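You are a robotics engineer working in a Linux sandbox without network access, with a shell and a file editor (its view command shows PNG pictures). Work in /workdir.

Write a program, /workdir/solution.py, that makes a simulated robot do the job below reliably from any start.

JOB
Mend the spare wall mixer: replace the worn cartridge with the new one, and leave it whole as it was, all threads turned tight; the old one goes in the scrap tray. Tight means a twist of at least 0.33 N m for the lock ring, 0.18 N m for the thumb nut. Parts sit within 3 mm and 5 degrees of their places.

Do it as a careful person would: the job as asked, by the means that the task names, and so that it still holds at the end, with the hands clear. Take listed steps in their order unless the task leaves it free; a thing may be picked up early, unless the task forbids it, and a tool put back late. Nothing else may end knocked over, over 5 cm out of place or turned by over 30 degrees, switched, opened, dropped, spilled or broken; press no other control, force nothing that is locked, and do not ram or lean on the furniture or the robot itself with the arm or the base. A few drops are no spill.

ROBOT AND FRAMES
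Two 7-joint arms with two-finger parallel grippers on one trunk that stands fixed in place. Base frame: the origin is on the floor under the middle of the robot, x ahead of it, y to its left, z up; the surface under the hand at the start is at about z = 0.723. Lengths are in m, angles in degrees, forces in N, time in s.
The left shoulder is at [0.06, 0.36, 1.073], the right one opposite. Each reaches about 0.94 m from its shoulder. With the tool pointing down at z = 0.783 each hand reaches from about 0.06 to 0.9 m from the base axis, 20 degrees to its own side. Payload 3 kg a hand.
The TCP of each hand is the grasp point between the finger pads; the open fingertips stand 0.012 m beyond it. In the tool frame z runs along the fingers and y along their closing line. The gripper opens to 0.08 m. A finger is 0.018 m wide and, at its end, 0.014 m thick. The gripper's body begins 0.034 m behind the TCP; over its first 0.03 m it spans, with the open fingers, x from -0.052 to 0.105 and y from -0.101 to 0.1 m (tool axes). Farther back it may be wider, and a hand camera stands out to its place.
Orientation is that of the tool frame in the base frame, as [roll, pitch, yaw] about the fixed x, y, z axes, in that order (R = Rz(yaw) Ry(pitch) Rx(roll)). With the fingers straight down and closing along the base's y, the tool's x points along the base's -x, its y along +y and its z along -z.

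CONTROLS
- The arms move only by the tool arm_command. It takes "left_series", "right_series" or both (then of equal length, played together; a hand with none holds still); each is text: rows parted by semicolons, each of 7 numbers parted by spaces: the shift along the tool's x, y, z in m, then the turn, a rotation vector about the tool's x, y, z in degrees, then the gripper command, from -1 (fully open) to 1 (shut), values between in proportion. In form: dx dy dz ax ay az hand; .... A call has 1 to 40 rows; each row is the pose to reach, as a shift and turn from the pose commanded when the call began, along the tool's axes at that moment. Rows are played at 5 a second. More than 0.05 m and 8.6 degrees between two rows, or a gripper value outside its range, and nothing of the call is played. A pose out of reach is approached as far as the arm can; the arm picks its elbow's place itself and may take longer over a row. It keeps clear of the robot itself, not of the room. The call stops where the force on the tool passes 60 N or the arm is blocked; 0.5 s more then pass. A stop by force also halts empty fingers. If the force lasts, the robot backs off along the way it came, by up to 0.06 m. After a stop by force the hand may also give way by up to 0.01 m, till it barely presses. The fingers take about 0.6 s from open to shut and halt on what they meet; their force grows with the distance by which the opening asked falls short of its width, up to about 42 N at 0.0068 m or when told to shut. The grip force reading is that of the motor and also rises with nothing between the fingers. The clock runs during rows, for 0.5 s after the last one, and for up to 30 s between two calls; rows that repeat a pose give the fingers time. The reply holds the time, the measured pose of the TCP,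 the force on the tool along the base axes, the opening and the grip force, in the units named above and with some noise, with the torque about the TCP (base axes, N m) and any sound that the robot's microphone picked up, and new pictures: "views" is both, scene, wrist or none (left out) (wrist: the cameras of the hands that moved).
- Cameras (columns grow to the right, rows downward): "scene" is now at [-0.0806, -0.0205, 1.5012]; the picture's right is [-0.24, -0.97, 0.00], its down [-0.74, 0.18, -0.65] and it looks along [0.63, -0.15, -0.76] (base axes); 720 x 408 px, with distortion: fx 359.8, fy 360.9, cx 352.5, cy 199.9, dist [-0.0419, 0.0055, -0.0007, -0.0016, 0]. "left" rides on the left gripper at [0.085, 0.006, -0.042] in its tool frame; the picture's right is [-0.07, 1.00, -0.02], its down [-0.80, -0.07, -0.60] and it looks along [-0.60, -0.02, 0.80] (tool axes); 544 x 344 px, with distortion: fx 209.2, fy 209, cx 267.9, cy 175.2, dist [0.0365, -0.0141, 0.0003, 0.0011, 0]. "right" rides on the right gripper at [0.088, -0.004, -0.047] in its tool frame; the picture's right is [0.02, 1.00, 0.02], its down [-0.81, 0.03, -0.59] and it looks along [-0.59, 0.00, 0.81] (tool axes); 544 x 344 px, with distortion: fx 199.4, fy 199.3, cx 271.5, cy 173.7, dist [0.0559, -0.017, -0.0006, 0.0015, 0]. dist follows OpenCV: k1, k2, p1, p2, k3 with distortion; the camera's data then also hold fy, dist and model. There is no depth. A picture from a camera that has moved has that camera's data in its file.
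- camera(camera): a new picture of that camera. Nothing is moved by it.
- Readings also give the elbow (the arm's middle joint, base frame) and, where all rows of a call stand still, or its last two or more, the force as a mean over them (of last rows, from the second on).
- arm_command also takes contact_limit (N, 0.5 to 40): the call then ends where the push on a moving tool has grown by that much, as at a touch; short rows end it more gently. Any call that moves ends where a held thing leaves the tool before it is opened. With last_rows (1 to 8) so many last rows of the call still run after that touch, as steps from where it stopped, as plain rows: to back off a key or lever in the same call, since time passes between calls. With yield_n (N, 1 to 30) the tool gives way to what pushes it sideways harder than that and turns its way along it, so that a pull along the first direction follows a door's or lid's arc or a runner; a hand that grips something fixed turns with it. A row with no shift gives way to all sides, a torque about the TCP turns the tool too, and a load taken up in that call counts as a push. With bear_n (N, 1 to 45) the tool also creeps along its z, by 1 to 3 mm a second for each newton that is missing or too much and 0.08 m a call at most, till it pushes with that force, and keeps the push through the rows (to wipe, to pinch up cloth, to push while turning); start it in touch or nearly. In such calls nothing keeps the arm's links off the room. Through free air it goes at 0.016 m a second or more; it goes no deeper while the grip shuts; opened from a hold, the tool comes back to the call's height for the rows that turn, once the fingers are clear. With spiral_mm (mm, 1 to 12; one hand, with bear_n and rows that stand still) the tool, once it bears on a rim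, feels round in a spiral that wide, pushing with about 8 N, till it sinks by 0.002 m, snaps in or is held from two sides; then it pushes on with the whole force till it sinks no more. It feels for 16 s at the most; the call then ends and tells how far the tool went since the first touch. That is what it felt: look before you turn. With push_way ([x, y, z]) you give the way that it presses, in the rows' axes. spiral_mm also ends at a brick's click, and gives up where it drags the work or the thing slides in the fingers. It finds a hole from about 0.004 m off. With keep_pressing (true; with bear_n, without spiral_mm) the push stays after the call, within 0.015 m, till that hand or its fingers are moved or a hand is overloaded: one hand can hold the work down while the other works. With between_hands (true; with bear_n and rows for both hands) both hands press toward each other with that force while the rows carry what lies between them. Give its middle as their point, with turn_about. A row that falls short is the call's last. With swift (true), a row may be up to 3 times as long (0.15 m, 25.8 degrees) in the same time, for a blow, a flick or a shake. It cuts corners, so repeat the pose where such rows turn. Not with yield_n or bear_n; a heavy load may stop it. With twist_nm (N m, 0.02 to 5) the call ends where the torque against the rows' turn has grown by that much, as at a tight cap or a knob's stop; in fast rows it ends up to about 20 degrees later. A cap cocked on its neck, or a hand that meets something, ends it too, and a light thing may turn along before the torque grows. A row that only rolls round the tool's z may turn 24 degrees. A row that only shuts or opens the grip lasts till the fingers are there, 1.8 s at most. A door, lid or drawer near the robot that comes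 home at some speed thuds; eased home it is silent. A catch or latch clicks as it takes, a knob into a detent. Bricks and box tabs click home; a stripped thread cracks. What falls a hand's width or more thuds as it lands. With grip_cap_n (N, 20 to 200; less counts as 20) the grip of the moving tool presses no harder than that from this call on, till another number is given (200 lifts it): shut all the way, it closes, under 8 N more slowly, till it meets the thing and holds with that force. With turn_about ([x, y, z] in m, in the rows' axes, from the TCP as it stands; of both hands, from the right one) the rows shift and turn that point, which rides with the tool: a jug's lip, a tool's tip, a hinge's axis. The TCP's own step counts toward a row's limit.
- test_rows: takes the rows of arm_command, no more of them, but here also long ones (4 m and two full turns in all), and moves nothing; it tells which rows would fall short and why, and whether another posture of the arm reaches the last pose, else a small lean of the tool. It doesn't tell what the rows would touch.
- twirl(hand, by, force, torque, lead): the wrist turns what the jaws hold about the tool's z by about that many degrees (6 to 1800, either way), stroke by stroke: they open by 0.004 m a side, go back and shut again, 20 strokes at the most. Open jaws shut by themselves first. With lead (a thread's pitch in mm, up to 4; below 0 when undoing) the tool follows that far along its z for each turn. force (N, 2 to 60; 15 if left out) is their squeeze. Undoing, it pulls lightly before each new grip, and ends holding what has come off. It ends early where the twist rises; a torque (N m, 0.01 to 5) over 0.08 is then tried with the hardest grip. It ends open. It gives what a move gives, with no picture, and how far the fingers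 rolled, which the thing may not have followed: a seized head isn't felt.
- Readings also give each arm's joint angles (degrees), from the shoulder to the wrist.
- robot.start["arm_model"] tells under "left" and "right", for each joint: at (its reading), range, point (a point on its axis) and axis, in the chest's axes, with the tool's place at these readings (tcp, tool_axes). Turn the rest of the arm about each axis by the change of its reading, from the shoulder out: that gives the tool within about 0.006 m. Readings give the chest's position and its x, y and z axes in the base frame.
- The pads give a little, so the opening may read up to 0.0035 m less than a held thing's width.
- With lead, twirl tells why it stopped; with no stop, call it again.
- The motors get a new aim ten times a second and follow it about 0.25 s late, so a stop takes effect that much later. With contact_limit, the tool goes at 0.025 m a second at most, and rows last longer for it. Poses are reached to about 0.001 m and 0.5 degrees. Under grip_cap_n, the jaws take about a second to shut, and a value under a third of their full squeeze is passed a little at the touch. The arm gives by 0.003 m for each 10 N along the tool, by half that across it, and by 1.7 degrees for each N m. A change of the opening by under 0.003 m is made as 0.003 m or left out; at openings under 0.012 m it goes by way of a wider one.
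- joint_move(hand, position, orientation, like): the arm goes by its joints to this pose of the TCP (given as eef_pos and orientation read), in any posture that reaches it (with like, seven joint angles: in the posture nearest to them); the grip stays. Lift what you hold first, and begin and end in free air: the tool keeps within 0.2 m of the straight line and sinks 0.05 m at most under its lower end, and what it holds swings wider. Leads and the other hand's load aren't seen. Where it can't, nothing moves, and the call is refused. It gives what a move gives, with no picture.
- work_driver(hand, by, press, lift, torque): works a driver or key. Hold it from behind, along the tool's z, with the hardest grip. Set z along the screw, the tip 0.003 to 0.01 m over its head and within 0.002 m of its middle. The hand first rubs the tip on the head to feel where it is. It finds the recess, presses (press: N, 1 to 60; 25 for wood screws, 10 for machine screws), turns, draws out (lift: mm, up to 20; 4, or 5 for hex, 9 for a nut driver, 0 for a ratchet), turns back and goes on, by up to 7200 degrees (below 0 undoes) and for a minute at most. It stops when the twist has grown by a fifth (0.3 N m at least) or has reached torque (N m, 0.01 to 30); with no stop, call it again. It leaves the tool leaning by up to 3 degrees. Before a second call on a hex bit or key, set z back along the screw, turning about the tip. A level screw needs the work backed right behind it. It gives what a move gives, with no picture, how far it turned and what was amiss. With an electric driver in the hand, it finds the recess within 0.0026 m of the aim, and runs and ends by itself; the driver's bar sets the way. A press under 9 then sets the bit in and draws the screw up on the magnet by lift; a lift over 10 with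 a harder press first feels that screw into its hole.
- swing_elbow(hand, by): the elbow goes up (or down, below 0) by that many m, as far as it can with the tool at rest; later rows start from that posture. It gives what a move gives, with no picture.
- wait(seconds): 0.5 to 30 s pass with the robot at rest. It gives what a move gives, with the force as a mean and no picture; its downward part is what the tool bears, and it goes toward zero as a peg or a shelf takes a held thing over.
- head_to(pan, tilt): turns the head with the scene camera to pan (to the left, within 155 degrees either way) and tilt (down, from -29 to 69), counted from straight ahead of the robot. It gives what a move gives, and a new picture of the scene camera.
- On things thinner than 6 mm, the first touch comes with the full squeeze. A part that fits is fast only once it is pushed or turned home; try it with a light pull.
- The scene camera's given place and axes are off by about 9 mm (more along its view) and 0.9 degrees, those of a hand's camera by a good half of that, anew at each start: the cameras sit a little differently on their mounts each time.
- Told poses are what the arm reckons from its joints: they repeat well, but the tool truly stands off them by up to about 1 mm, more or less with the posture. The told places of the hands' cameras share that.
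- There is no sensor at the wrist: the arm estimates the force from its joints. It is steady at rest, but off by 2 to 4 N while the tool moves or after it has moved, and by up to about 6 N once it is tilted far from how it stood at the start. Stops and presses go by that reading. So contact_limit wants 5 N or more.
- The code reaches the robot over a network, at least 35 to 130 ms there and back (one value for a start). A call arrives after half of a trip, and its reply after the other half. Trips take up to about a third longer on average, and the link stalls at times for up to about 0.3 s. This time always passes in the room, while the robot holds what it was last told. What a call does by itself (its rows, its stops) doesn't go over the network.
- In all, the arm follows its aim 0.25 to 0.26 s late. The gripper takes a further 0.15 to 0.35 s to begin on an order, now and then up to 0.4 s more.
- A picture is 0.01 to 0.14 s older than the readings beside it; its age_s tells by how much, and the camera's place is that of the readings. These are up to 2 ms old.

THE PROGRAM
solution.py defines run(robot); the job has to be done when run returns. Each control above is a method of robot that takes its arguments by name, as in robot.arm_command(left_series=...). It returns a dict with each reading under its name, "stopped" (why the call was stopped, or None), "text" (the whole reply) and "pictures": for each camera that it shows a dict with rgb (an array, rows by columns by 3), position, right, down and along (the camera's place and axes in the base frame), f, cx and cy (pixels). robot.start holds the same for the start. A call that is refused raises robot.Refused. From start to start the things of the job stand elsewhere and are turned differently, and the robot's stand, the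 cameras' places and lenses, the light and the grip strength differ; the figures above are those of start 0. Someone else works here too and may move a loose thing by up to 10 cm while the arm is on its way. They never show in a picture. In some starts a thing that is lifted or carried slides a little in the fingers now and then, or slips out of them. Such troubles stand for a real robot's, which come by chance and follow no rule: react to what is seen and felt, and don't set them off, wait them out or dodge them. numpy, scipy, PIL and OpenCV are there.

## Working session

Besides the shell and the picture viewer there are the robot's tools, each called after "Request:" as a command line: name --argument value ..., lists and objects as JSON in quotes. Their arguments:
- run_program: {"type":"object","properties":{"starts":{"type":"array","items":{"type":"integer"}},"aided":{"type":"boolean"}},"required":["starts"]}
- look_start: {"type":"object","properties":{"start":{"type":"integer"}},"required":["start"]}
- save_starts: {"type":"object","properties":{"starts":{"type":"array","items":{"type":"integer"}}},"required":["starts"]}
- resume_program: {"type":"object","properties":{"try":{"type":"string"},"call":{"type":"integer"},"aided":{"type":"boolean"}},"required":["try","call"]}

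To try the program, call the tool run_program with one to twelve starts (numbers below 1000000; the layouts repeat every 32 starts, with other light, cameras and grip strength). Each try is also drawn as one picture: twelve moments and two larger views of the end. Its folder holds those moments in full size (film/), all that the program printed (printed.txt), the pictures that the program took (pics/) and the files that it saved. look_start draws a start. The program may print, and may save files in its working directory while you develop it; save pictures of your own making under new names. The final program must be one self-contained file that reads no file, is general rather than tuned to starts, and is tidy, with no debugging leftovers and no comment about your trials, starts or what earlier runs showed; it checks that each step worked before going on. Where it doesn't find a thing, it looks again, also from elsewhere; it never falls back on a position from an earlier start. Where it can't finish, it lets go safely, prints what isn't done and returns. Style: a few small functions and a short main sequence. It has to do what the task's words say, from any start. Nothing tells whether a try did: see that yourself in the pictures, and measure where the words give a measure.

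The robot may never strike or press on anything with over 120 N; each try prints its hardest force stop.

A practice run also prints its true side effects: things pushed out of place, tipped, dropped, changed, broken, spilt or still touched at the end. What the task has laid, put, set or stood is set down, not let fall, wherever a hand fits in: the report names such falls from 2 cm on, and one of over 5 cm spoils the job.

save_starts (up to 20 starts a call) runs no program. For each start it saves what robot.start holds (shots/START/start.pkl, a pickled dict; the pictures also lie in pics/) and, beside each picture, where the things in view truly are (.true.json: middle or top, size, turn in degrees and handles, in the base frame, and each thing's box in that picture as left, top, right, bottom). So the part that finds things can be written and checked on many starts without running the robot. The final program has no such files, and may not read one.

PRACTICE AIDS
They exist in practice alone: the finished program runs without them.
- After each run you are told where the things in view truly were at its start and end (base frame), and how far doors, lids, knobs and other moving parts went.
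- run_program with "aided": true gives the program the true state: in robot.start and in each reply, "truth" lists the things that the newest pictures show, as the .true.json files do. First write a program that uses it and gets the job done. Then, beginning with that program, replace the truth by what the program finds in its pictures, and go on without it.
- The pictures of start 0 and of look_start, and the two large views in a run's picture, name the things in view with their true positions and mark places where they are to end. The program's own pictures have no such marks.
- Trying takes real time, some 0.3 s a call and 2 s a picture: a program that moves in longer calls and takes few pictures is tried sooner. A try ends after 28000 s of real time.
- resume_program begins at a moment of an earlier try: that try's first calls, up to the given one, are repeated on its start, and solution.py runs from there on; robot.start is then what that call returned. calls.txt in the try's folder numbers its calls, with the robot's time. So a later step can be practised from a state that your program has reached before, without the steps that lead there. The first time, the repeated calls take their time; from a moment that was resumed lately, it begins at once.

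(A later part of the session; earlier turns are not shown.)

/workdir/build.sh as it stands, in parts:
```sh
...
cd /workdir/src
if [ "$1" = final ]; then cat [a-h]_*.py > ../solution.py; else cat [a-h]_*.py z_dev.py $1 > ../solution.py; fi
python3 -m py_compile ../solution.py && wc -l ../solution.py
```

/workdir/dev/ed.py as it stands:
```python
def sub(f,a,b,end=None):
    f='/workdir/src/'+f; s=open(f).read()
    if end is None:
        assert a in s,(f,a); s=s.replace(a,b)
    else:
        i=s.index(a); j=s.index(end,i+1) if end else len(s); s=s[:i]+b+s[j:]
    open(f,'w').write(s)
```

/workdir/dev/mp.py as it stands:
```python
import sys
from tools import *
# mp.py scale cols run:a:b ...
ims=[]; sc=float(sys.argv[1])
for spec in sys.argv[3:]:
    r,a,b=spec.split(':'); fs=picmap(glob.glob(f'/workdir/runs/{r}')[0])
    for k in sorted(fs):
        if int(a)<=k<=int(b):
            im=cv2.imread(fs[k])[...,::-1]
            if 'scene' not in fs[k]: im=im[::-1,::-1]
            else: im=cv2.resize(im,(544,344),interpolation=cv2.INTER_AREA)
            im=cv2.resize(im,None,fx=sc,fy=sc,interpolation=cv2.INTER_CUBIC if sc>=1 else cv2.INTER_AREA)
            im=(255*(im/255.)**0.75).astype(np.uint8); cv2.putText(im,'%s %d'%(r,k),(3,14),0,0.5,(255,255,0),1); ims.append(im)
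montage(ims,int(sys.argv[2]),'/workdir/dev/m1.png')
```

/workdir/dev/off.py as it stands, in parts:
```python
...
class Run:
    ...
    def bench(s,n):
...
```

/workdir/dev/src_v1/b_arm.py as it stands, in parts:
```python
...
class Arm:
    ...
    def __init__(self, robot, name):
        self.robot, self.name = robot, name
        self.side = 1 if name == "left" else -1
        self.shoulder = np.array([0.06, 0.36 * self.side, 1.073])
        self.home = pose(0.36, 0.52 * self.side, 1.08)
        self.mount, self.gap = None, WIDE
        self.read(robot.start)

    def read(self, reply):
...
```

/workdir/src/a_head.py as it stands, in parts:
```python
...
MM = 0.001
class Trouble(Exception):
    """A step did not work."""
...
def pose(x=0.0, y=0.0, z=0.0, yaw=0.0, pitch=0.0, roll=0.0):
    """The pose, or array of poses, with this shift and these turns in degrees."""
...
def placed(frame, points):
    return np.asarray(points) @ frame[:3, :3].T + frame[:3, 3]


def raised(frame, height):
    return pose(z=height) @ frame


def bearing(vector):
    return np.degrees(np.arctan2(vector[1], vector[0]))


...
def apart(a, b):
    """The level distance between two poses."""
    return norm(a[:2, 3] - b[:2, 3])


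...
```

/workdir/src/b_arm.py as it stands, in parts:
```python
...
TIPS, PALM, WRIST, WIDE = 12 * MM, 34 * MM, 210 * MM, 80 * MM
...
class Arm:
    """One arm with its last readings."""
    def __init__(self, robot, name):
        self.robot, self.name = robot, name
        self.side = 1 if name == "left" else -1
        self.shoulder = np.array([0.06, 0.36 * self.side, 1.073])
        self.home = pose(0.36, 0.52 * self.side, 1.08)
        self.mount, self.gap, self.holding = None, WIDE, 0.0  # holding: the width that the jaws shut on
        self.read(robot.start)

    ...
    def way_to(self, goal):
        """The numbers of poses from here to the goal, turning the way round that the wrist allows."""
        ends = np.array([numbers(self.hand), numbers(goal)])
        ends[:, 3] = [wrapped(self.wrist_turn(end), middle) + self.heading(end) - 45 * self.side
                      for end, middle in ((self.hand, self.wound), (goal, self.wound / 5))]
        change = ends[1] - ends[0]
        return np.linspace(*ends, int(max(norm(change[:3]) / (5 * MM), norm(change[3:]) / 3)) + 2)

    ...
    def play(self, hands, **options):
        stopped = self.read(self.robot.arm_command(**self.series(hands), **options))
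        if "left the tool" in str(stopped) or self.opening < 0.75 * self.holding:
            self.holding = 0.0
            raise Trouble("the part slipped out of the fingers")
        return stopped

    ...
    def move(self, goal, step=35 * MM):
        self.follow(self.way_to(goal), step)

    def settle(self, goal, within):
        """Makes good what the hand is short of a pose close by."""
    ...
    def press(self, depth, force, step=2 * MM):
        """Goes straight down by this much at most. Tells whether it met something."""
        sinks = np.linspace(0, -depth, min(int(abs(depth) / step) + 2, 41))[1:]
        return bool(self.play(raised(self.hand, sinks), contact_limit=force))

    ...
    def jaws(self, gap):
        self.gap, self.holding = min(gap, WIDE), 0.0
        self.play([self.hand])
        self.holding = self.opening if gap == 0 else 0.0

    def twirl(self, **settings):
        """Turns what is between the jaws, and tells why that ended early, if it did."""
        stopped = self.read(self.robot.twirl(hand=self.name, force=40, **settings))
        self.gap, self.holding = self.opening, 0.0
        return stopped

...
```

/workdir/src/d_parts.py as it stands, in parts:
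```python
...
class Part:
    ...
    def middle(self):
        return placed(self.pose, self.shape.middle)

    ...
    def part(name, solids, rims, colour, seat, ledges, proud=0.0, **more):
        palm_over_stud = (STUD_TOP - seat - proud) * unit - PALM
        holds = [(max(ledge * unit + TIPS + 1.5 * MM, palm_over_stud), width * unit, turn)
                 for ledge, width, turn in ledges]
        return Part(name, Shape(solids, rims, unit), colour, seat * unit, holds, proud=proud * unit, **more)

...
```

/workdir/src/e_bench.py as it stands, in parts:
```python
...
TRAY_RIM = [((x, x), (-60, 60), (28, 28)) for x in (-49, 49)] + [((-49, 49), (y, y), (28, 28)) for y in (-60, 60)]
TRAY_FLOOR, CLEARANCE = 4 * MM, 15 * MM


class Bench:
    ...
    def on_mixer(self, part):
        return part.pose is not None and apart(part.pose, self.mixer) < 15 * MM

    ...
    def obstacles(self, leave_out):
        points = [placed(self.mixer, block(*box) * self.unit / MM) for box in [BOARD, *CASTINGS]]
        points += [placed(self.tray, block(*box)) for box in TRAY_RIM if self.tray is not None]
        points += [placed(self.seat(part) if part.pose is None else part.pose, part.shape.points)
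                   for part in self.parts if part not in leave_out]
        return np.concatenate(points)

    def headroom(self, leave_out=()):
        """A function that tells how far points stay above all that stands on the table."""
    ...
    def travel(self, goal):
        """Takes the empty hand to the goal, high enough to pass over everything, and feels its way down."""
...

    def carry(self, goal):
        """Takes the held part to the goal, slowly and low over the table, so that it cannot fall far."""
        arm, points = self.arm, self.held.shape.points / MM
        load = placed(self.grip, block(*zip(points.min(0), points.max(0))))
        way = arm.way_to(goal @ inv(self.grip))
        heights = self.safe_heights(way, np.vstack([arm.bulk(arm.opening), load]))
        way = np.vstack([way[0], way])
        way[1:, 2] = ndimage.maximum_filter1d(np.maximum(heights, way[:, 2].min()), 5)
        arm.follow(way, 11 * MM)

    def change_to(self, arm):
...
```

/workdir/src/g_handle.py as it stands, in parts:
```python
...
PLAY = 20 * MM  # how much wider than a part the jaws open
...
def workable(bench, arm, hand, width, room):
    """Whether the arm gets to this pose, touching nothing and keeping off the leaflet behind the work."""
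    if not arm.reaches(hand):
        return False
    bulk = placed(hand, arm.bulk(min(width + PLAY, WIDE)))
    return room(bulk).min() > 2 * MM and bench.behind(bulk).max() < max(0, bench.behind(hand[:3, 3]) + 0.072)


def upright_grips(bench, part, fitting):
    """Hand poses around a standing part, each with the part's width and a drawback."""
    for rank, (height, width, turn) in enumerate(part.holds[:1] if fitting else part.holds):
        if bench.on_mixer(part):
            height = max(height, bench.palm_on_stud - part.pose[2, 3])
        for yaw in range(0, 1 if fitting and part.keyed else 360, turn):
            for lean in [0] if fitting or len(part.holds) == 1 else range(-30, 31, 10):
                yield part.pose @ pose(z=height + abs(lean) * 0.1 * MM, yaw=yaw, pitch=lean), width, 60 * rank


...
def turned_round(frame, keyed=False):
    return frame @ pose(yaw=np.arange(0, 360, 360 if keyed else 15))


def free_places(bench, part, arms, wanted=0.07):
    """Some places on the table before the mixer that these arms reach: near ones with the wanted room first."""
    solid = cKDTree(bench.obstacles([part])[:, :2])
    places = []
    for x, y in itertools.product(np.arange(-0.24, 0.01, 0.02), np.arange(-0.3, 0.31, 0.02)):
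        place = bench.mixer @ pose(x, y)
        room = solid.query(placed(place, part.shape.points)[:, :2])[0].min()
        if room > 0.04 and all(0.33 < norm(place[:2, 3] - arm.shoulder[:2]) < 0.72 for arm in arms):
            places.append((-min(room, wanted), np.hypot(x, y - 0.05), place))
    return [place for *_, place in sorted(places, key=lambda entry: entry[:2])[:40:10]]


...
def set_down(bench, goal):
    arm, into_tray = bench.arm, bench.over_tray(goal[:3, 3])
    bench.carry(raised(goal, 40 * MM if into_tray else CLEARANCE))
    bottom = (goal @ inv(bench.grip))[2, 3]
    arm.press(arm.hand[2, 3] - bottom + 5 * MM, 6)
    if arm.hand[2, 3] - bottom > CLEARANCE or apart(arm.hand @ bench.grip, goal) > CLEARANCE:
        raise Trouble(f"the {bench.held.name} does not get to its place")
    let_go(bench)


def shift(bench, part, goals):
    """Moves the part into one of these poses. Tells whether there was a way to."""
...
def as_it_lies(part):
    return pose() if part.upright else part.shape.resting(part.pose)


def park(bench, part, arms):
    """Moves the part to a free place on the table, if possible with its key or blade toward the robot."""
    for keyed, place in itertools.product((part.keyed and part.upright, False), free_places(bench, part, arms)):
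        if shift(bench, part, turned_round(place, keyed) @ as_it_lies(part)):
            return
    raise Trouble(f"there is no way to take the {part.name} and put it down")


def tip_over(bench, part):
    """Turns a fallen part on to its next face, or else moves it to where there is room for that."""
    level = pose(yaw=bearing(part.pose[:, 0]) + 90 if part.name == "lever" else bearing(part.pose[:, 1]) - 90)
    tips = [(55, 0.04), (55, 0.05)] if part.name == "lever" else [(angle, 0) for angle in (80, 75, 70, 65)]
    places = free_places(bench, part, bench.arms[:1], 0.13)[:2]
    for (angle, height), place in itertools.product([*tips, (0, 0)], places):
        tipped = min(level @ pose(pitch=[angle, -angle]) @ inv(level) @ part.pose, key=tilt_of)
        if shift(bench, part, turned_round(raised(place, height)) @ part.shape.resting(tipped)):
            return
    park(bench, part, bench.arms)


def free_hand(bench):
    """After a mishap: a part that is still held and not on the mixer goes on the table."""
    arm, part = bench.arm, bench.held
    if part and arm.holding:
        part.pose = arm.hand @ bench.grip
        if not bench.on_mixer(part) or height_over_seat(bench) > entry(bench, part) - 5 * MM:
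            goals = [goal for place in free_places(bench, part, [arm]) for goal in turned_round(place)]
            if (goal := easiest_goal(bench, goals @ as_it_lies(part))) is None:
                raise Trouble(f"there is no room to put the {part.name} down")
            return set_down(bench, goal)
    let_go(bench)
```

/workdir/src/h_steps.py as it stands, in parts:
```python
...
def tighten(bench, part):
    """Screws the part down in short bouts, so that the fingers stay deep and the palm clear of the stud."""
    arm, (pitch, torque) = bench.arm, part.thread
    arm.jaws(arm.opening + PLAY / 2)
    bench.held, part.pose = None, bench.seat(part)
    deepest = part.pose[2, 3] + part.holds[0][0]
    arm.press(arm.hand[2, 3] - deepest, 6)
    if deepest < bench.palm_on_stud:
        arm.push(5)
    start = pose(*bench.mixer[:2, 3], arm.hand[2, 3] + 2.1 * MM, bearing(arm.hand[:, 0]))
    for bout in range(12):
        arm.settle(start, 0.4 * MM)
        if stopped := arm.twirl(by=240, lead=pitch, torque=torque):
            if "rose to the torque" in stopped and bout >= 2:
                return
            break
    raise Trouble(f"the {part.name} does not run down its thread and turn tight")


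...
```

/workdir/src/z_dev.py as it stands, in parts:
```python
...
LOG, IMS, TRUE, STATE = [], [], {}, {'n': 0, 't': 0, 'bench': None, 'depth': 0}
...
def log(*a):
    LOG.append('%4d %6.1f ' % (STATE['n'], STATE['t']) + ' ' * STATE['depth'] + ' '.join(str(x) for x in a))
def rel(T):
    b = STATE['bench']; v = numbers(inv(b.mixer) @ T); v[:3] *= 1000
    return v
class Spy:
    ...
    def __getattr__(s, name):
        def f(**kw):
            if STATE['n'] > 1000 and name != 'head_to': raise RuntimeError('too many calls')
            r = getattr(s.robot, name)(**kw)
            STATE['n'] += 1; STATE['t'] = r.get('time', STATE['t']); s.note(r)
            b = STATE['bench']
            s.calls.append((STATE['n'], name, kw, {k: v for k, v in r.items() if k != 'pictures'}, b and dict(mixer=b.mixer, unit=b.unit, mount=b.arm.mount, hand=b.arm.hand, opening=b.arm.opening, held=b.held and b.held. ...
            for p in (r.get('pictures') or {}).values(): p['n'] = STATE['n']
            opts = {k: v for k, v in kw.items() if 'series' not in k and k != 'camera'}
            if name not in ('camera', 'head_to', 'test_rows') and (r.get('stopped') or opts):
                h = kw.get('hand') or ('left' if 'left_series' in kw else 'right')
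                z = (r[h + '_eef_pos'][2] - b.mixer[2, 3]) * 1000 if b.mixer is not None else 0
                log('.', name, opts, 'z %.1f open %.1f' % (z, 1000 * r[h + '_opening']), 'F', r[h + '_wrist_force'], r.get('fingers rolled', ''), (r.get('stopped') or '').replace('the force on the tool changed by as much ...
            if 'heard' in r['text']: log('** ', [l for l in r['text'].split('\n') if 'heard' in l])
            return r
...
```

View /workdir/dev/m1.png

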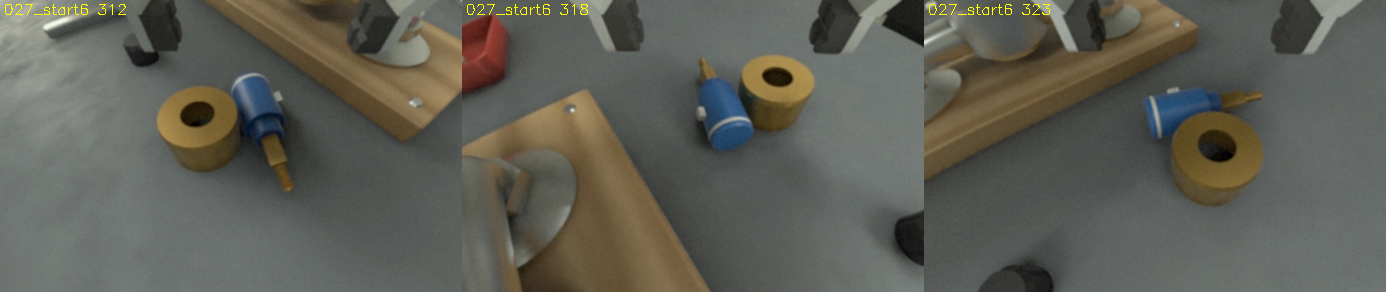

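```bash
cd /workdir/dev && python3 - <<'EOF'
from ed import sub
sub('b_arm.py','''        if "left the tool" in str(stopped) or self.opening < 0.75 * self.holding:
            self.holding = 0.0
            raise Trouble("the part slipped out of the fingers")
''','''        if "left the tool" in str(stopped) or self.opening < 2.5 * MM < self.holding:
            self.holding = 0.0
            raise Trouble("the part slipped out of the fingers")
        if self.opening < 0.75 * self.holding:
            self.holding, self.sag = self.opening, 20 * MM
            raise Trouble("the part slid down in the fingers")
''')
sub('b_arm.py','''        self.mount, self.gap, self.holding = None, WIDE, 0.0  # holding: the width that the jaws shut on
''','''        self.mount, self.gap = None, WIDE
        self.holding = self.sag = 0.0  # the width that the jaws shut on, and how far that part has slid down
''')
sub('b_arm.py','self.gap, self.holding = min(gap, WIDE), 0.0','self.gap, self.holding, self.sag = min(gap, WIDE), 0.0, 0.0')
sub('e_bench.py','''    def carry(self, goal):
        """Takes the held part to the goal, slowly''','''    def carry(self, goal):
        """Takes the held part to the goal. It comes to the mixer and leaves it by the front, clear of the pipes."""
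        if (apart(self.arm.hand @ self.grip, self.mixer) < 0.02) != (apart(goal, self.mixer) < 0.02):
            self.skim(pose(*placed(self.mixer, FRONT) - goal[:3, 3]) @ goal)
        self.skim(goal)

    def skim(self, goal):
        """Takes the held part straight to the goal, slowly''')
sub('e_bench.py','TRAY_FLOOR, CLEARANCE = 4 * MM, 15 * MM\n','TRAY_FLOOR, CLEARANCE = 4 * MM, 15 * MM\nFRONT = [-0.11, 0, 0]\n')
sub('g_handle.py','for lean in [0] if fitting or len(part.holds) == 1 else range(-30, 31, 10):','for lean in [0] if fitting else range(-40, 41, 10):')
sub('g_handle.py','''    solid = cKDTree(bench.obstacles([part])[:, :2])
    places''','''    solid = cKDTree(np.vstack([bench.obstacles([part]), placed(bench.mixer, FRONT)])[:, :2])
    places''')
sub('g_handle.py','arm.press(arm.hand[2, 3] - bottom + 5 * MM, 6)','arm.press(arm.hand[2, 3] - bottom + arm.sag + 5 * MM, 6)')
sub('g_handle.py','''    if part and arm.holding:
''','''    if part and arm.holding:
        bench.grip = raised(bench.grip, -arm.sag)
''')
sub('g_handle.py','def park','''def sweeps(bench, part):
    """Lines of hand poses along which the shut fingertips push the part toward open table, the best first."""
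    solid, points = cKDTree(bench.obstacles([part])[:, :2]), placed(part.pose, part.shape.hulls[0].points)
    ways = pose(*part.middle[:2], points[:, 2].min(), bearing(bench.mixer[:, 0]) + np.arange(0, 360, 30))
    openness = [solid.query(placed(way, [0.06, 0, 0])[:2])[0] - 0.01 * way[0, 0] for way in ways]
    heights = np.arange(8 * MM, np.ptp(points[:, 2]) - 2 * MM, 2 * MM)
    for way in ways[np.argsort(openness)[:-7:-1]]:
        stations = placed(inv(way), points)[:, 0].min() + np.linspace(-20, 30, 4) * MM
        for lean, height, yaw in itertools.product((0, -15, 15, -30, 30, 45), heights, (180, 0, 90, 270)):
            yield way @ pose(x=stations, z=height, yaw=yaw, pitch=lean) @ pose(z=TIPS)


def rake_out(bench, part):
    """Pushes a part that the jaws cannot get round away from what it lies against."""
    room = bench.headroom([part])
    for hands, arm in itertools.product(sweeps(bench, part), bench.arms):
        if not bench.on_mixer(part) and all(workable(bench, arm, hand, -PLAY, room) for hand in hands):
            bench.change_to(arm)
            bench.travel(raised(hands[0], 0.05))
            arm.jaws(0)
            bench.travel(hands[0])
            arm.play(hands, contact_limit=10)
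            arm.move(raised(arm.hand, 0.06))
            arm.jaws(WIDE)
            part.trace, part.pose = hands[-1][:3, 3], None
            return
    raise Trouble(f"there is no way to take the {part.name} and put it down")


def park(bench, part, arms):
    """Moves the part to a free place on the table, if possible with its key or blade toward the robot."""
    for keyed, place in itertools.product((part.keyed and part.upright, False), free_places(bench, part, arms)):
        if shift(bench, part, turned_round(place, keyed) @ as_it_lies(part)):
            return
    rake_out(bench, part)


''','def tip_over')
sub('h_steps.py','''    for bout in range(12):''','''    for bout in range(14):
        arm.settle(start, 0.4 * MM)
        if stopped := arm.twirl(by=240, lead=pitch, torque=torque):
            if bout < 2:
                break
            if "rose to the torque" in stopped:
                return
            start = raised(start, -0.5 * MM)
''','    raise Trouble(f"the {part.name} does not run')
open('/workdir/src/x2.py','w').write('''
_follow = Arm.follow
RNG = np.random.default_rng()
def _dfollow(self, way, step):
    b = STATE['bench']
    if b.held and self.holding and apart(pose(*way[0]), pose(*way[-1])) > 0.03 and STATE.get('drop') != (b.held.name, STATE.get('step')) and RNG.random() < P_DROP:
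        STATE['drop'] = b.held.name, STATE.get('step')
        d = norm(np.diff(way[:, :3], axis=0, prepend=way[:1, :3]), axis=1).cumsum()
        k = max(3, int(np.searchsorted(d, RNG.random() * d[-1])))
        _follow(self, way[:k], step)
        _follow(self, self.way_to(self.hand @ pose(pitch=RNG.normal() * 5, roll=RNG.normal() * 2)), step)
        log('** DROP', b.held.name, rel(self.hand @ b.grip))
        self.jaws(self.opening + 0.008); self.robot.wait(seconds=1)
        raise Trouble('(forced)')
    _follow(self, way, step)
Arm.follow = _dfollow
_fit0 = fit
def fit(b, p):
    STATE['step'] = 1
    return _fit0(b, p)
_print = print
SEEN = set()
def print(*a):
    if a not in SEEN and 'forced' not in str(a) and 'not in its place' not in str(a): _print(*a)
    SEEN.add(a)
P_DROP = 0.25
STATE['cap'] = 1400
''')
sub('z_dev.py',"STATE['n'] > 1000","STATE['n'] > STATE.get('cap', 1000)")
EOF
cd /workdir && ./build.sh x2.py
```

```text
1348 ../solution.py
```

Request:
run_program --starts '[0,1,3,7,8,11,13,15]' --aided true

```text
start 0: the program ran to its end; ended at 1130 s after 563 calls; force stops 0; side effects: mx worn was dropped, not set down; picture: runs/028_start0/film.png
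truly, at the start (base frame, m): new cartridge middle [0.553, -0.01, 0.76], turned -176.0 degrees; cover sleeve middle [0.647, 0.049, 0.81], turned -96.0 degrees; mixer lever middle [0.612, 0.053, 0.837], turned -96.0 degrees; thumb nut middle [0.647, 0.049, 0.857], turned 34.0 degrees; scrap top [0.615, -0.297, 0.727], turned -96.0 degrees; scrap tray middle [0.615, -0.297, 0.737], turned -96.0 degrees
truly, at the end (base frame, m): new cartridge middle [0.544, -0.023, 0.76], turned -174.0 degrees; cover sleeve middle [0.526, 0.082, 0.74], turned -106.0 degrees; mixer lever middle [0.526, 0.014, 0.734], turned -119.0 degrees; lock ring middle [0.59, 0.276, 0.736], turned 115.0 degrees; thumb nut middle [0.516, 0.146, 0.732], turned 40.0 degrees; worn cartridge middle [0.529, 0.035, 0.735], turned -101.0 degrees; scrap top [0.615, -0.297, 0.727], turned -96.0 degrees
Setback: there is no way to take the worn cartridge and put it down.
The mixer is not mended: there is no way to take the worn cartridge and put it down.
calls 563 time 1130.0 cpu 133

start 1: the program ran to its end; ended at 2854 s after 1402 calls; force stops 0; side effects: none; picture: runs/028_start1/film.png
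truly, at the start (base frame, m): new cartridge middle [0.764, -0.144, 0.767], turned -176.0 degrees; cover sleeve middle [0.711, 0.023, 0.823], turned -102.0 degrees; mixer lever middle [0.674, 0.031, 0.852], turned -102.0 degrees; thumb nut middle [0.711, 0.023, 0.876], turned 26.0 degrees; scrap top [0.588, -0.141, 0.73], turned 125.0 degrees; scrap tray middle [0.588, -0.141, 0.74], turned 125.0 degrees
truly, at the end (base frame, m): new cartridge middle [0.764, -0.144, 0.767], turned -176.0 degrees; cover sleeve middle [0.614, 0.248, 0.744], turned -102.0 degrees; mixer lever middle [0.583, 0.078, 0.737], turned -61.0 degrees; lock ring middle [0.564, 0.02, 0.74], turned -40.0 degrees; thumb nut middle [0.572, 0.134, 0.736], turned 30.0 degrees; worn cartridge middle [0.739, 0.26, 0.741], turned 82.0 degrees; scrap top [0.587, -0.145, 0.73], turned 125.0 degrees; leaflet middle [1.002, 0.087, 0.854], turned -96.0 degrees; scrap tray middle [0.587, -0.145, 0.74], turned 125.0 degrees
Setback: the worn cartridge does not get to its place.
Setback: the part slipped out of the fingers.
                                  ^^^^^^^^^^^^^^^^^^^^^^^^^^^^^^^^^^^^
RuntimeError: too many calls

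calls 1402 time 2853.8 cpu 398

start 3: the program ran to its end; ended at 1509 s after 681 calls; force stops 0; side effects: none; picture: runs/028_start3/film.png
truly, at the start (base frame, m): new cartridge middle [0.632, -0.002, 0.764], turned 5.0 degrees; cover sleeve middle [0.619, 0.199, 0.813], turned -81.0 degrees; mixer lever middle [0.585, 0.193, 0.839], turned -81.0 degrees; thumb nut middle [0.619, 0.199, 0.859], turned 157.0 degrees; scrap top [0.685, -0.131, 0.731], turned -77.0 degrees; scrap tray middle [0.685, -0.131, 0.74], turned -77.0 degrees
truly, at the end (base frame, m): cover sleeve middle [0.619, 0.199, 0.813], turned -80.0 degrees; mixer lever middle [0.586, 0.194, 0.84], turned -82.0 degrees; thumb nut middle [0.619, 0.199, 0.858], turned -6.0 degrees; worn cartridge middle [0.681, -0.132, 0.767], turned -92.0 degrees; scrap top [0.686, -0.132, 0.731], turned -77.0 degrees
The mixer is mended, and the worn cartridge is in the scrap tray.
calls 681 time 1509.0 cpu 141

start 7: the program ran to its end; ended at 2850 s after 1402 calls; force stops 0; side effects: none; picture: runs/028_start7/film.png
truly, at the start (base frame, m): new cartridge middle [0.648, -0.092, 0.761], turned -177.0 degrees; cover sleeve middle [0.692, 0.054, 0.813], turned -95.0 degrees; mixer lever middle [0.657, 0.057, 0.839], turned -95.0 degrees; thumb nut middle [0.692, 0.054, 0.861], turned 13.0 degrees; scrap top [0.674, -0.254, 0.728], turned -76.0 degrees; scrap tray middle [0.674, -0.254, 0.738], turned -76.0 degrees
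truly, at the end (base frame, m): cover sleeve middle [0.691, 0.053, 0.812], turned -161.0 degrees; mixer lever middle [0.658, 0.057, 0.84], turned -96.0 degrees; thumb nut middle [0.692, 0.054, 0.859], turned -5.0 degrees; worn cartridge middle [0.649, -0.252, 0.747], turned -79.0 degrees; scrap top [0.674, -0.254, 0.728], turned -76.0 degrees; leaflet middle [0.934, -0.09, 0.861], turned -105.0 degrees; scrap tray middle [0.674, -0.254, 0.738], turned -76.0 degrees
Setback: the worn cartridge is nowhere to be seen.
Setback: the part slipped out of the fingers.
                                  ^^^^^^^^^^^^^^^^^^^^^^^^^^^^^^^^^^^^
RuntimeError: too many calls

calls 1402 time 2850.2 cpu 335

start 8: the program ran to its end; ended at 2643 s after 1402 calls; force stops 0; side effects: mx cover on the floor; the hand isn't clear of mx cartridge; picture: runs/028_start8/film.png
truly, at the start (base frame, m): new cartridge middle [0.696, -0.317, 0.77], turned -172.0 degrees; cover sleeve middle [0.73, -0.136, 0.826], turned -105.0 degrees; mixer lever middle [0.693, -0.127, 0.857], turned -105.0 degrees; thumb nut middle [0.73, -0.136, 0.878], turned -105.0 degrees; scrap top [0.724, -0.425, 0.733], turned -100.0 degrees; scrap tray middle [0.724, -0.425, 0.742], turned -100.0 degrees
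truly, at the end (base frame, m): new cartridge middle [0.728, -0.136, 0.839], turned -106.0 degrees; mixer lever middle [0.465, -0.14, 0.74], turned -107.0 degrees; lock ring middle [0.73, -0.136, 0.825], turned -172.0 degrees; thumb nut middle [0.609, 0.01, 0.739], turned -100.0 degrees; worn cartridge middle [0.721, -0.425, 0.774], turned -99.0 degrees; scrap top [0.724, -0.424, 0.733], turned -100.0 degrees; scrap tray middle [0.724, -0.424, 0.742], turned -100.0 degrees; leaflet middle [1.041, -0.097, 0.856], turned -107.0 degrees
Setback: the part slid down in the fingers.
Setback: the lock ring did not come away.
Setback: there is no way to take the new cartridge and put it down.
Setback: the cover sleeve is nowhere to be seen.
                                  ^^^^^^^^^^^^^^^^^^^^^^^^^^^^^^^^^^^^
RuntimeError: too many calls

calls 1402 time 2642.8 cpu 328

start 11: the program ran to its end; ended at 1680 s after 713 calls; force stops 0; side effects: none; picture: runs/028_start11/film.png
truly, at the start (base frame, m): new cartridge middle [0.682, 0.214, 0.749], turned -8.0 degrees; cover sleeve middle [0.751, 0.349, 0.8], turned -75.0 degrees; mixer lever middle [0.717, 0.34, 0.828], turned -75.0 degrees; thumb nut middle [0.751, 0.349, 0.848], turned 51.0 degrees; scrap top [0.769, 0.096, 0.716], turned 26.0 degrees
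truly, at the end (base frame, m): cover sleeve middle [0.751, 0.349, 0.8], turned -75.0 degrees; mixer lever middle [0.717, 0.341, 0.828], turned -77.0 degrees; thumb nut middle [0.751, 0.349, 0.847], turned -98.0 degrees; worn cartridge middle [0.766, 0.093, 0.753], turned -78.0 degrees; scrap top [0.769, 0.096, 0.716], turned 26.0 degrees
The mixer is mended, and the worn cartridge is in the scrap tray.
calls 713 time 1679.7 cpu 203

start 13: the program ran to its end; ended at 1442 s after 724 calls; force stops 0; side effects: none; picture: runs/028_start13/film.png
truly, at the start (base frame, m): new cartridge middle [0.614, 0.33, 0.755], turned 130.0 degrees; cover sleeve middle [0.735, 0.24, 0.811], turned -89.0 degrees; mixer lever middle [0.696, 0.239, 0.841], turned -89.0 degrees; thumb nut middle [0.735, 0.24, 0.863], turned 177.0 degrees; scrap top [0.745, -0.067, 0.718], turned -102.0 degrees; scrap tray middle [0.745, -0.067, 0.727], turned -102.0 degrees
truly, at the end (base frame, m): cover sleeve middle [0.578, 0.135, 0.732], turned -89.0 degrees; lock ring middle [0.556, 0.256, 0.728], turned 119.0 degrees; worn cartridge middle [0.74, -0.068, 0.759], turned -86.0 degrees; scrap top [0.746, -0.068, 0.718], turned -102.0 degrees
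Setback: the new cartridge is nowhere to be seen.
The mixer is not mended: the new cartridge is nowhere to be seen.
calls 724 time 1441.7 cpu 108

start 15: the program ran to its end; ended at 977 s after 468 calls; force stops 0; side effects: mx worn was dropped, not set down; picture: runs/028_start15/film.png
truly, at the start (base frame, m): new cartridge middle [0.733, 0.009, 0.764], turned -67.0 degrees; cover sleeve middle [0.622, 0.172, 0.818], turned -80.0 degrees; mixer lever middle [0.586, 0.165, 0.845], turned -80.0 degrees; thumb nut middle [0.622, 0.172, 0.869], turned 133.0 degrees; scrap top [0.621, -0.121, 0.729], turned -139.0 degrees; scrap tray middle [0.621, -0.121, 0.739], turned -139.0 degrees
truly, at the end (base frame, m): new cartridge middle [0.733, 0.009, 0.764], turned -67.0 degrees; cover sleeve middle [0.482, 0.044, 0.742], turned -79.0 degrees; mixer lever middle [0.467, 0.367, 0.736], turned -80.0 degrees; lock ring middle [0.43, 0.159, 0.739], turned -77.0 degrees; thumb nut middle [0.469, 0.226, 0.734], turned 137.0 degrees; worn cartridge middle [0.455, 0.19, 0.74], turned 39.0 degrees; scrap top [0.621, -0.121, 0.729], turned -139.0 degrees
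Setback: there is no way to take the worn cartridge and put it down.
The mixer is not mended: there is no way to take the worn cartridge and put it down.
calls 468 time 976.5 cpu 73
```

```bash
cd /workdir; cat > dev/drops <<'EOF'
#!/bin/bash
for d in /workdir/runs/$1*; do r=$(basename $d); echo "== $r"; W=${W:-140} /workdir/dev/lg $r | awk '/\*\* DROP|left the tool/{print; w=1; next} w&&/MEASURED|nowhere/{sub(/measure -> MEASURED/,""); print "     " $0; w=0}' | sed 's/^ *\([0-9]*\) [0-9.]* /\1 /'; done
EOF
chmod +x dev/drops; dev/drops 028
```

```text
== 028_start0
108 ** DROP lever [-66.6 -1.1 101. 0.1 -1.4 -2.8]
131  lever [-72.5 -40.8 -0.4 -23.1 0. 0. ] tilt 0 TRUE@131 [-104.5 -27.2 -1.1] yaw -23 tilt 0 (14s)
149 ** DROP cover sleeve [-83.7 -1.2 49.1 0.1 -3.5 -2.6]
170  cover sleeve [-114.4 16.2 -0.3 5.8 0. 0. ] tilt 0 TRUE@170 [-114. 16.1 -0.1] yaw -1 tilt 0 
244 ** DROP worn cartridge [-48.8 0.9 85.6 -13.4 -3.1 0.4]
274  worn cartridge [-68.4 -7.1 13. -173.5 90. 0. ] tilt 90 TRUE@274 [-104.3 -9.1 -8.1] yaw 1 tilt 86 
== 028_start1
111 ** DROP thumb nut [-1.8 -0.2 165.7 0.2 -3.1 1.4]
126  thumb nut [0. 0.1 143.2 0. 0.3 0.4] tilt 1 TRUE@126 [-0. -0.5 143.5] yaw 132 tilt 0 
162 ** DROP lever [-89.3 1.6 75.4 0. -10.7 1.8]
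197  lever [-97.4 22.1 -0.7 14.3 0. 0. ] tilt 0 TRUE@197 [-134.5 12.3 -0.5] yaw 15 tilt 0 (17s)
257 ** DROP lock ring [-78.1 0. 65.1 -0.1 3.2 0. ]
277  lock ring [-138.5 -33.8 27. -168.2 0. -180. ] tilt 180 TRUE@257 [-77.7 -0.4 61.5] yaw 1 tilt 4 
305 ** DROP worn cartridge [-39.3 1.2 105.6 -0. -0.5 1.1]
341  worn cartridge [-60.1 -81.2 13.5 178.6 90. 0. ] tilt 90 TRUE@257 [-2.2 0. 67.5] yaw -0 tilt 0 (4s)
1011 . {} z 46.9 open 16.4 F [1.1, -0.4, -0.3] the held thing left the tool; 
1141  worn cartridge [7.1 210.2 13.9 176.5 90. 0. ] tilt 90 TRUE@1141 [-32.9 211.2 -5.5] yaw 177 tilt 90 (3s)
== 028_start11
118 ** DROP lever [-82.7 -0.5 69.9 0.1 8.3 -2.1]
137  lever [-88.3 -2.7 -0.9 -14.1 0. 0. ] tilt 0 TRUE@137 [-122.4 6.1 0.1] yaw -15 tilt 0 (15s)
278 ** DROP new cartridge [-52.7 1.5 35. 0.1 -6.9 1.2]
305  new cartridge [-61.1 -76.1 12. 175.6 90. 0. ] tilt 90 TRUE@305 [-96.9 -74. -6.9] yaw -5 tilt 90 
532 ** DROP lever [-142.4 -45.4 14.8 -0.5 4.4 -1.4]
556  lever [-140.3 -43.3 -0.8 -4.6 0. 0. ] tilt 0 TRUE@556 [-174.7 -40.1 0.2] yaw -5 tilt 0 (16s)
611 ** DROP thumb nut [-136.5 73.5 76.9 0. 0. -1.8]
632  thumb nut [-135.9 65.9 -0.8 -14.7 0. 0. ] tilt 0 TRUE@632 [-135.4 66.2 0.4] yaw 131 tilt 0 
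== 028_start13
106 ** DROP lever [-98.9 214.6 15.4 -0.1 -5.9 -1.4]
125  lever [-100.8 212.2 -0.7 -2. 0. 0. ] tilt 0 TRUE@125 [-138.6 213.2 0.3] yaw -2 tilt 0 (16s)
183 ** DROP lock ring [-175.8 22.1 33.7 -0.1 2.4 -2. ]
200  lock ring [-177.6 20.6 -0.6 -1.5 0. 0. ] tilt 0 TRUE@200 [-177.8 20.1 0.3] yaw -153 tilt 0 
289 ** DROP new cartridge [-10.9 -1.3 107.6 -0.1 -7.8 -1.6]
325 !! fit the new cartridge is nowhere to be seen
== 028_start15
174 ** DROP lock ring [-188.6 22.2 16.4 0.2 10.2 -1.9]
191  lock ring [-189.8 22. -0.7 -10.3 0. 0. ] tilt 0 TRUE@191 [-190.9 22.2 0.4] yaw 4 tilt 0 
222 ** DROP worn cartridge [-42.4 0.7 91.2 0.7 -10.8 1.5]
250  worn cartridge [-143.3 13.8 13.1 118.6 90. 0. ] tilt 90 TRUE@250 [-162. 47.4 -4.6] yaw 119 tilt 90 (3s)
== 028_start3
99 ** DROP lever [-28.2 163.8 26.8 -0.4 -1.4 0.6]
121  lever [-36.7 166.4 -0.6 1.1 0. 0. ] tilt 0 TRUE@121 [-71.3 165.8 -0.7] yaw 1 tilt 0 (12s)
138 ** DROP cover sleeve [-93. -1.4 15.1 0.1 -3.6 -2.3]
159  cover sleeve [-91.8 -1.4 -0.5 -9. 0. 0. ] tilt 0 TRUE@159 [-91.6 -1.1 -0.7] yaw 0 tilt 0 
201 ** DROP lock ring [-140.7 -67.1 15.3 -0.1 -6.8 -0.8]
224  lock ring [-139.6 -69.2 -1. -9. 0. 0. ] tilt 0 TRUE@224 [-139.9 -69.4 -0.7] yaw -2 tilt 0 
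288 ** DROP new cartridge [-68.4 -135.2 15.6 62.8 -4.8 -5.5]
311  new cartridge [-62.2 -133.5 1. 63.9 0. 0. ] tilt 0 TRUE@311 [-63.2 -135.1 -0.7] yaw 66 tilt 0 
== 028_start7
243 ** DROP worn cartridge [-85.2 -0.7 14.4 3.2 1.9 -0.7]
277  worn cartridge [-97.3 53.1 12.6 175.5 90. 0. ] tilt 90 TRUE@277 [-133.2 57.7 -3.5] yaw 175 tilt 90 (3s)
776 ** DROP lock ring [-121.5 22.3 20.2 0.3 6.1 -2.5]
801  lock ring [-122.5 20.7 -0.7 5.1 0. 0. ] tilt 0 TRUE@801 [-122.9 20.2 0.4] yaw -16 tilt 0 
886 ** DROP cover sleeve [-25.5 2. 153.4 0.4 -2.4 3.8]
968  cover sleeve [-87.3 40. 26.2 -70.5 90. 0. ] tilt 90 TRUE@968 [-81.3 25.2 -4.7] yaw 110 tilt 90 
1192 . {} z 42.8 open 0.0 F [1.7, -1.8, 2.3] the held thing left the tool; 
1209  lever [-15.4 199.1 -0.6 -1.9 0. 0. ] tilt 0 TRUE@1209 [-50.8 200.1 0.4] yaw -1 tilt 0 (16s)
1252 ** DROP lever [-139.9 -76.6 15.1 -0.2 8.9 -2.3]
1276  lever [-140. -72.3 -0. 1.9 0. 0. ] tilt 0 TRUE@1276 [-175. -73.1 0.4] yaw 2 tilt 0 (14s)
== 028_start8
148 ** DROP cover sleeve [-132.5 79. 37.2 -0.1 -7.3 -0. ]
183  cover sleeve [-154.5 71.8 -0.2 14.6 0. 0. ] tilt 0 TRUE@183 [-154.4 72.4 0.5] yaw 19 tilt 0 
274 ** DROP lock ring [-157.1 144.1 32.5 0.4 -6.2 0. ]
293  lock ring [-133.5 144.8 -1.2 14.6 0. 0. ] tilt 0 TRUE@293 [-133. 145.2 0.5] yaw 121 tilt 0 
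324 ** DROP worn cartridge [-50.5 -2.8 46.7 1.7 -7.3 -2.6]
352  worn cartridge [-43.2 -15. 19.7 8.8 0. 0. ] tilt 0 TRUE@352 [-44. -14.6 19.5] yaw -9 tilt 0 (4s)
400 ** DROP new cartridge [-61.1 -0.5 45.5 0.2 0.2 0.1]
425  new cartridge [-153.2 45.9 13.9 -61.3 90. 0. ] tilt 90 TRUE@425 [-134.2 10.5 -7.5] yaw 120 tilt 90 (3s)
887 ** DROP cover sleeve [-34.4 2.5 168.7 -0.2 7.1 2.9]
1245 !! fit the cover sleeve is nowhere to be seen
```

```bash
cd /workdir/dev && python3 mp.py 0.85 3 028_start0:268:274 028_start15:244:250 028_start13:300:312 028_start1:335:341; cd ..; W=150 dev/lg 028_start13 289 330 | grep -v "{12}\|spot_tray"; echo; W=150 dev/lg 028_start1 341 1150 | grep "MEASURED\|set_down\|!!\|choose_grip -> [lr]\| {10} " | head -60
```

```text
 289 709.4 ** SLID new cartridge [0.2 1. 0.4 -0.1 7. ] open 8.7
 289 709.4 ** DROP new cartridge [-10.9 -1.3 107.6 -0.1 -7.8 -1.6]
 291 712.4 . wait {'seconds': 1} z 369.5 open 80.0 F [1.7, 0.4, -0.9] 
 291 712.4 !! insert (forced)
 291 712.4 !! fit (forced)
 293 714.3 . {6} z 165.5 open 26.8 F [0.6, 0.1, 0.2] 
 297 719.6 fit new cartridge
 304 731.6 measure -> False 
 325 769.3 !! fit the new cartridge is nowhere to be seen
 327 771.1 . {6} z 217.4 open 79.6 F [-0.2, 1.4, -0.2] 

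 341 762.0 measure -> MEASURED worn cartridge [-60.1 -81.2 13.5 178.6 90. 0. ] tilt 90 TRUE@257 [-2.2 0. 67.5] yaw -0 tilt 0 (4s)
 347 776.0 . {10} z 33.9 open 0.0 F [0.2, 1.5, -1.4] 
 371 822.1 measure -> MEASURED worn cartridge [-77.1 -60.6 13.2 -156.9 90. 0. ] tilt 90 TRUE@371 [-113.6 -78.3 -8.5] yaw 23 tilt 90 (3s)
 377 835.7 . {10} z 34.7 open 0.0 F [0.4, 0.7, -0.9] 
 417 908.0 measure -> MEASURED worn cartridge [-111.9 -81.3 13.4 -156.1 90. 0. ] tilt 90 TRUE@417 [-148.1 -98.8 -8.5] yaw 24 tilt 90 (4s)
 423 921.6 . {10} z 31.8 open 0.0 F [-1.1, 0.7, -1.3] 
 437 944.3 measure -> MEASURED worn cartridge [-145.6 -100.9 13.1 -149.1 90. 0. ] tilt 90 TRUE@437 [-178.7 -123.5 -8.5] yaw 31 tilt 90 (3s)
 437 944.3 choose_grip -> left [-178.5 -120.6 18.5 30.9 0. 0. ] w 27.3 
 442 955.3 . {10} z 18.5 open 47.7 F [-1.0, 0.7, 0.0] 
 444 957.7 set_down [-72.2 -179.4 17.7 -145.4 90. 0. ]
 446 964.6 !! set_down the worn cartridge does not get to its place
 446 964.6 !! scrap the worn cartridge does not get to its place
 446 964.6 set_down [18.5 242.4 13.7 -82.5 89.9 90. ]
 541 1152.0 measure -> MEASURED worn cartridge [19.3 242.4 12.9 -172.4 90. 0. ] tilt 90 TRUE@541 [-20.5 235.2 -8.5] yaw 8 tilt 90 (3s)
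 541 1152.0 choose_grip -> left [-18.7 237.4 18.2 7.6 0. 0. ] w 27.3 
 546 1161.2 . {10} z 18.2 open 47.0 F [-0.5, 0.2, 0.3] 
 550 1165.1 set_down [-73.5 -176.9 17.7 -138.2 90. 0. ]
 554 1181.1 !! set_down the worn cartridge does not get to its place
 554 1181.1 !! scrap the worn cartridge does not get to its place
 554 1181.1 set_down [18.6 240. 13.7 -0.1 89.9 180. ]
 644 1362.5 measure -> MEASURED worn cartridge [18.7 240.7 13.4 -179.2 90. 0. ] tilt 90 TRUE@644 [-21.1 238.2 -8.5] yaw 1 tilt 90 (3s)
 644 1362.5 choose_grip -> left [-19.6 240.2 18.8 0.8 0. 0. ] w 27.3 
 649 1372.0 . {10} z 19.2 open 47.7 F [-1.3, 0.8, -0.9] 
 653 1376.2 set_down [-72.4 -179. 17.7 -144.6 90. 0. ]
 657 1392.2 !! set_down the worn cartridge does not get to its place
 657 1392.2 !! scrap the worn cartridge does not get to its place
 657 1392.2 set_down [18.5 237.9 13.7 128.3 89.9 -45.1]
 750 1577.6 measure -> MEASURED worn cartridge [19. 236.9 13.4 173.9 90. 0. ] tilt 90 TRUE@750 [-20.4 239.4 -8.5] yaw -6 tilt 90 (3s)
 750 1577.6 choose_grip -> left [-19.1 241. 18.7 -6.1 0. 0. ] w 27.3 
 757 1588.6 . {10} z 18.9 open 47.7 F [-0.1, 1.2, -0.7] 
 761 1592.8 set_down [-71.3 -180.8 17.7 -152.4 90. 0. ]
 765 1608.8 !! set_down the worn cartridge does not get to its place
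 765 1608.8 !! scrap the worn cartridge does not get to its place
 765 1608.8 set_down [18.6 240.3 13.7 -160.6 89.7 18.6]
 856 1788.0 measure -> MEASURED worn cartridge [18.9 240.2 13.4 -179.5 90. 0. ] tilt 90 TRUE@856 [-21.1 238.2 -8.5] yaw 1 tilt 90 (3s)
 856 1788.0 choose_grip -> left [-19.4 239.9 18.7 0.5 0. 0. ] w 27.3 
 861 1797.4 . {10} z 19.2 open 47.5 F [-0.3, -0.4, -1.0] 
 865 1801.4 set_down [-72. -178.5 17.7 -144.8 90. 0. ]
 869 1817.5 !! set_down the worn cartridge does not get to its place
 869 1817.5 !! scrap the worn cartridge does not get to its place
 869 1817.5 set_down [18.5 237.8 13.7 82.8 89.9 -90.3]
 889 1857.8 measure -> MEASURED thumb nut [-159.1 80.4 -0.4 11.8 0. 0. ] tilt 0 TRUE@889 [-158.8 79.8 -0.5] yaw 132 tilt 0 
 899 1877.0 measure -> MEASURED lever [-114.5 46.1 -0.6 41.4 0. 0. ] tilt 0 TRUE@899 [-136.6 27.2 -0.5] yaw 41 tilt 0 (5s)
 909 1897.7 measure -> MEASURED cover sleeve [-141.3 200.3 -0.4 11.8 0. 0. ] tilt 0 TRUE@909 [-140.9 200. -0.5] yaw -0 tilt 0 
 919 1915.4 measure -> MEASURED lock ring [-143.8 -33.1 27.3 -168.2 0. -180. ] tilt 180 TRUE@919 [-143.3 -33.4 -0.5] yaw 62 tilt 180 
 999 2071.0 measure -> MEASURED worn cartridge [19.9 238.1 13.7 173.1 90. 0. ] tilt 90 TRUE@999 [-19.6 240.5 -7.5] yaw -7 tilt 90 
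 999 2071.0 choose_grip -> left [-18.1 242.7 19. -6.9 0. 0. ] w 27.3 
1006 2081.7 . {10} z 18.8 open 47.0 F [0.1, 0.7, 0.7] 
1010 2085.7 set_down [-71.1 -180.7 17.7 -151.7 90. 0. ]
1011 2087.8 !! set_down the part slipped out of the fingers
1011 2087.8 !! scrap the part slipped out of the fingers
1141 2327.4 measure -> MEASURED worn cartridge [7.1 210.2 13.9 176.5 90. 0. ] tilt 90 TRUE@1141 [-32.9 211.2 -5.5] yaw 177 tilt 90 (3s)
1141 2327.4 choose_grip -> left [-31.1 212.6 19.2 -3.5 0. 0. ] w 27.3 
1146 2337.1 . {10} z 18.5 open 47.7 F [-0.7, 0.1, -1.1] 
1150 2341.1 set_down [-71.3 -180.3 17.7 -149.8 90. 0. ]
```

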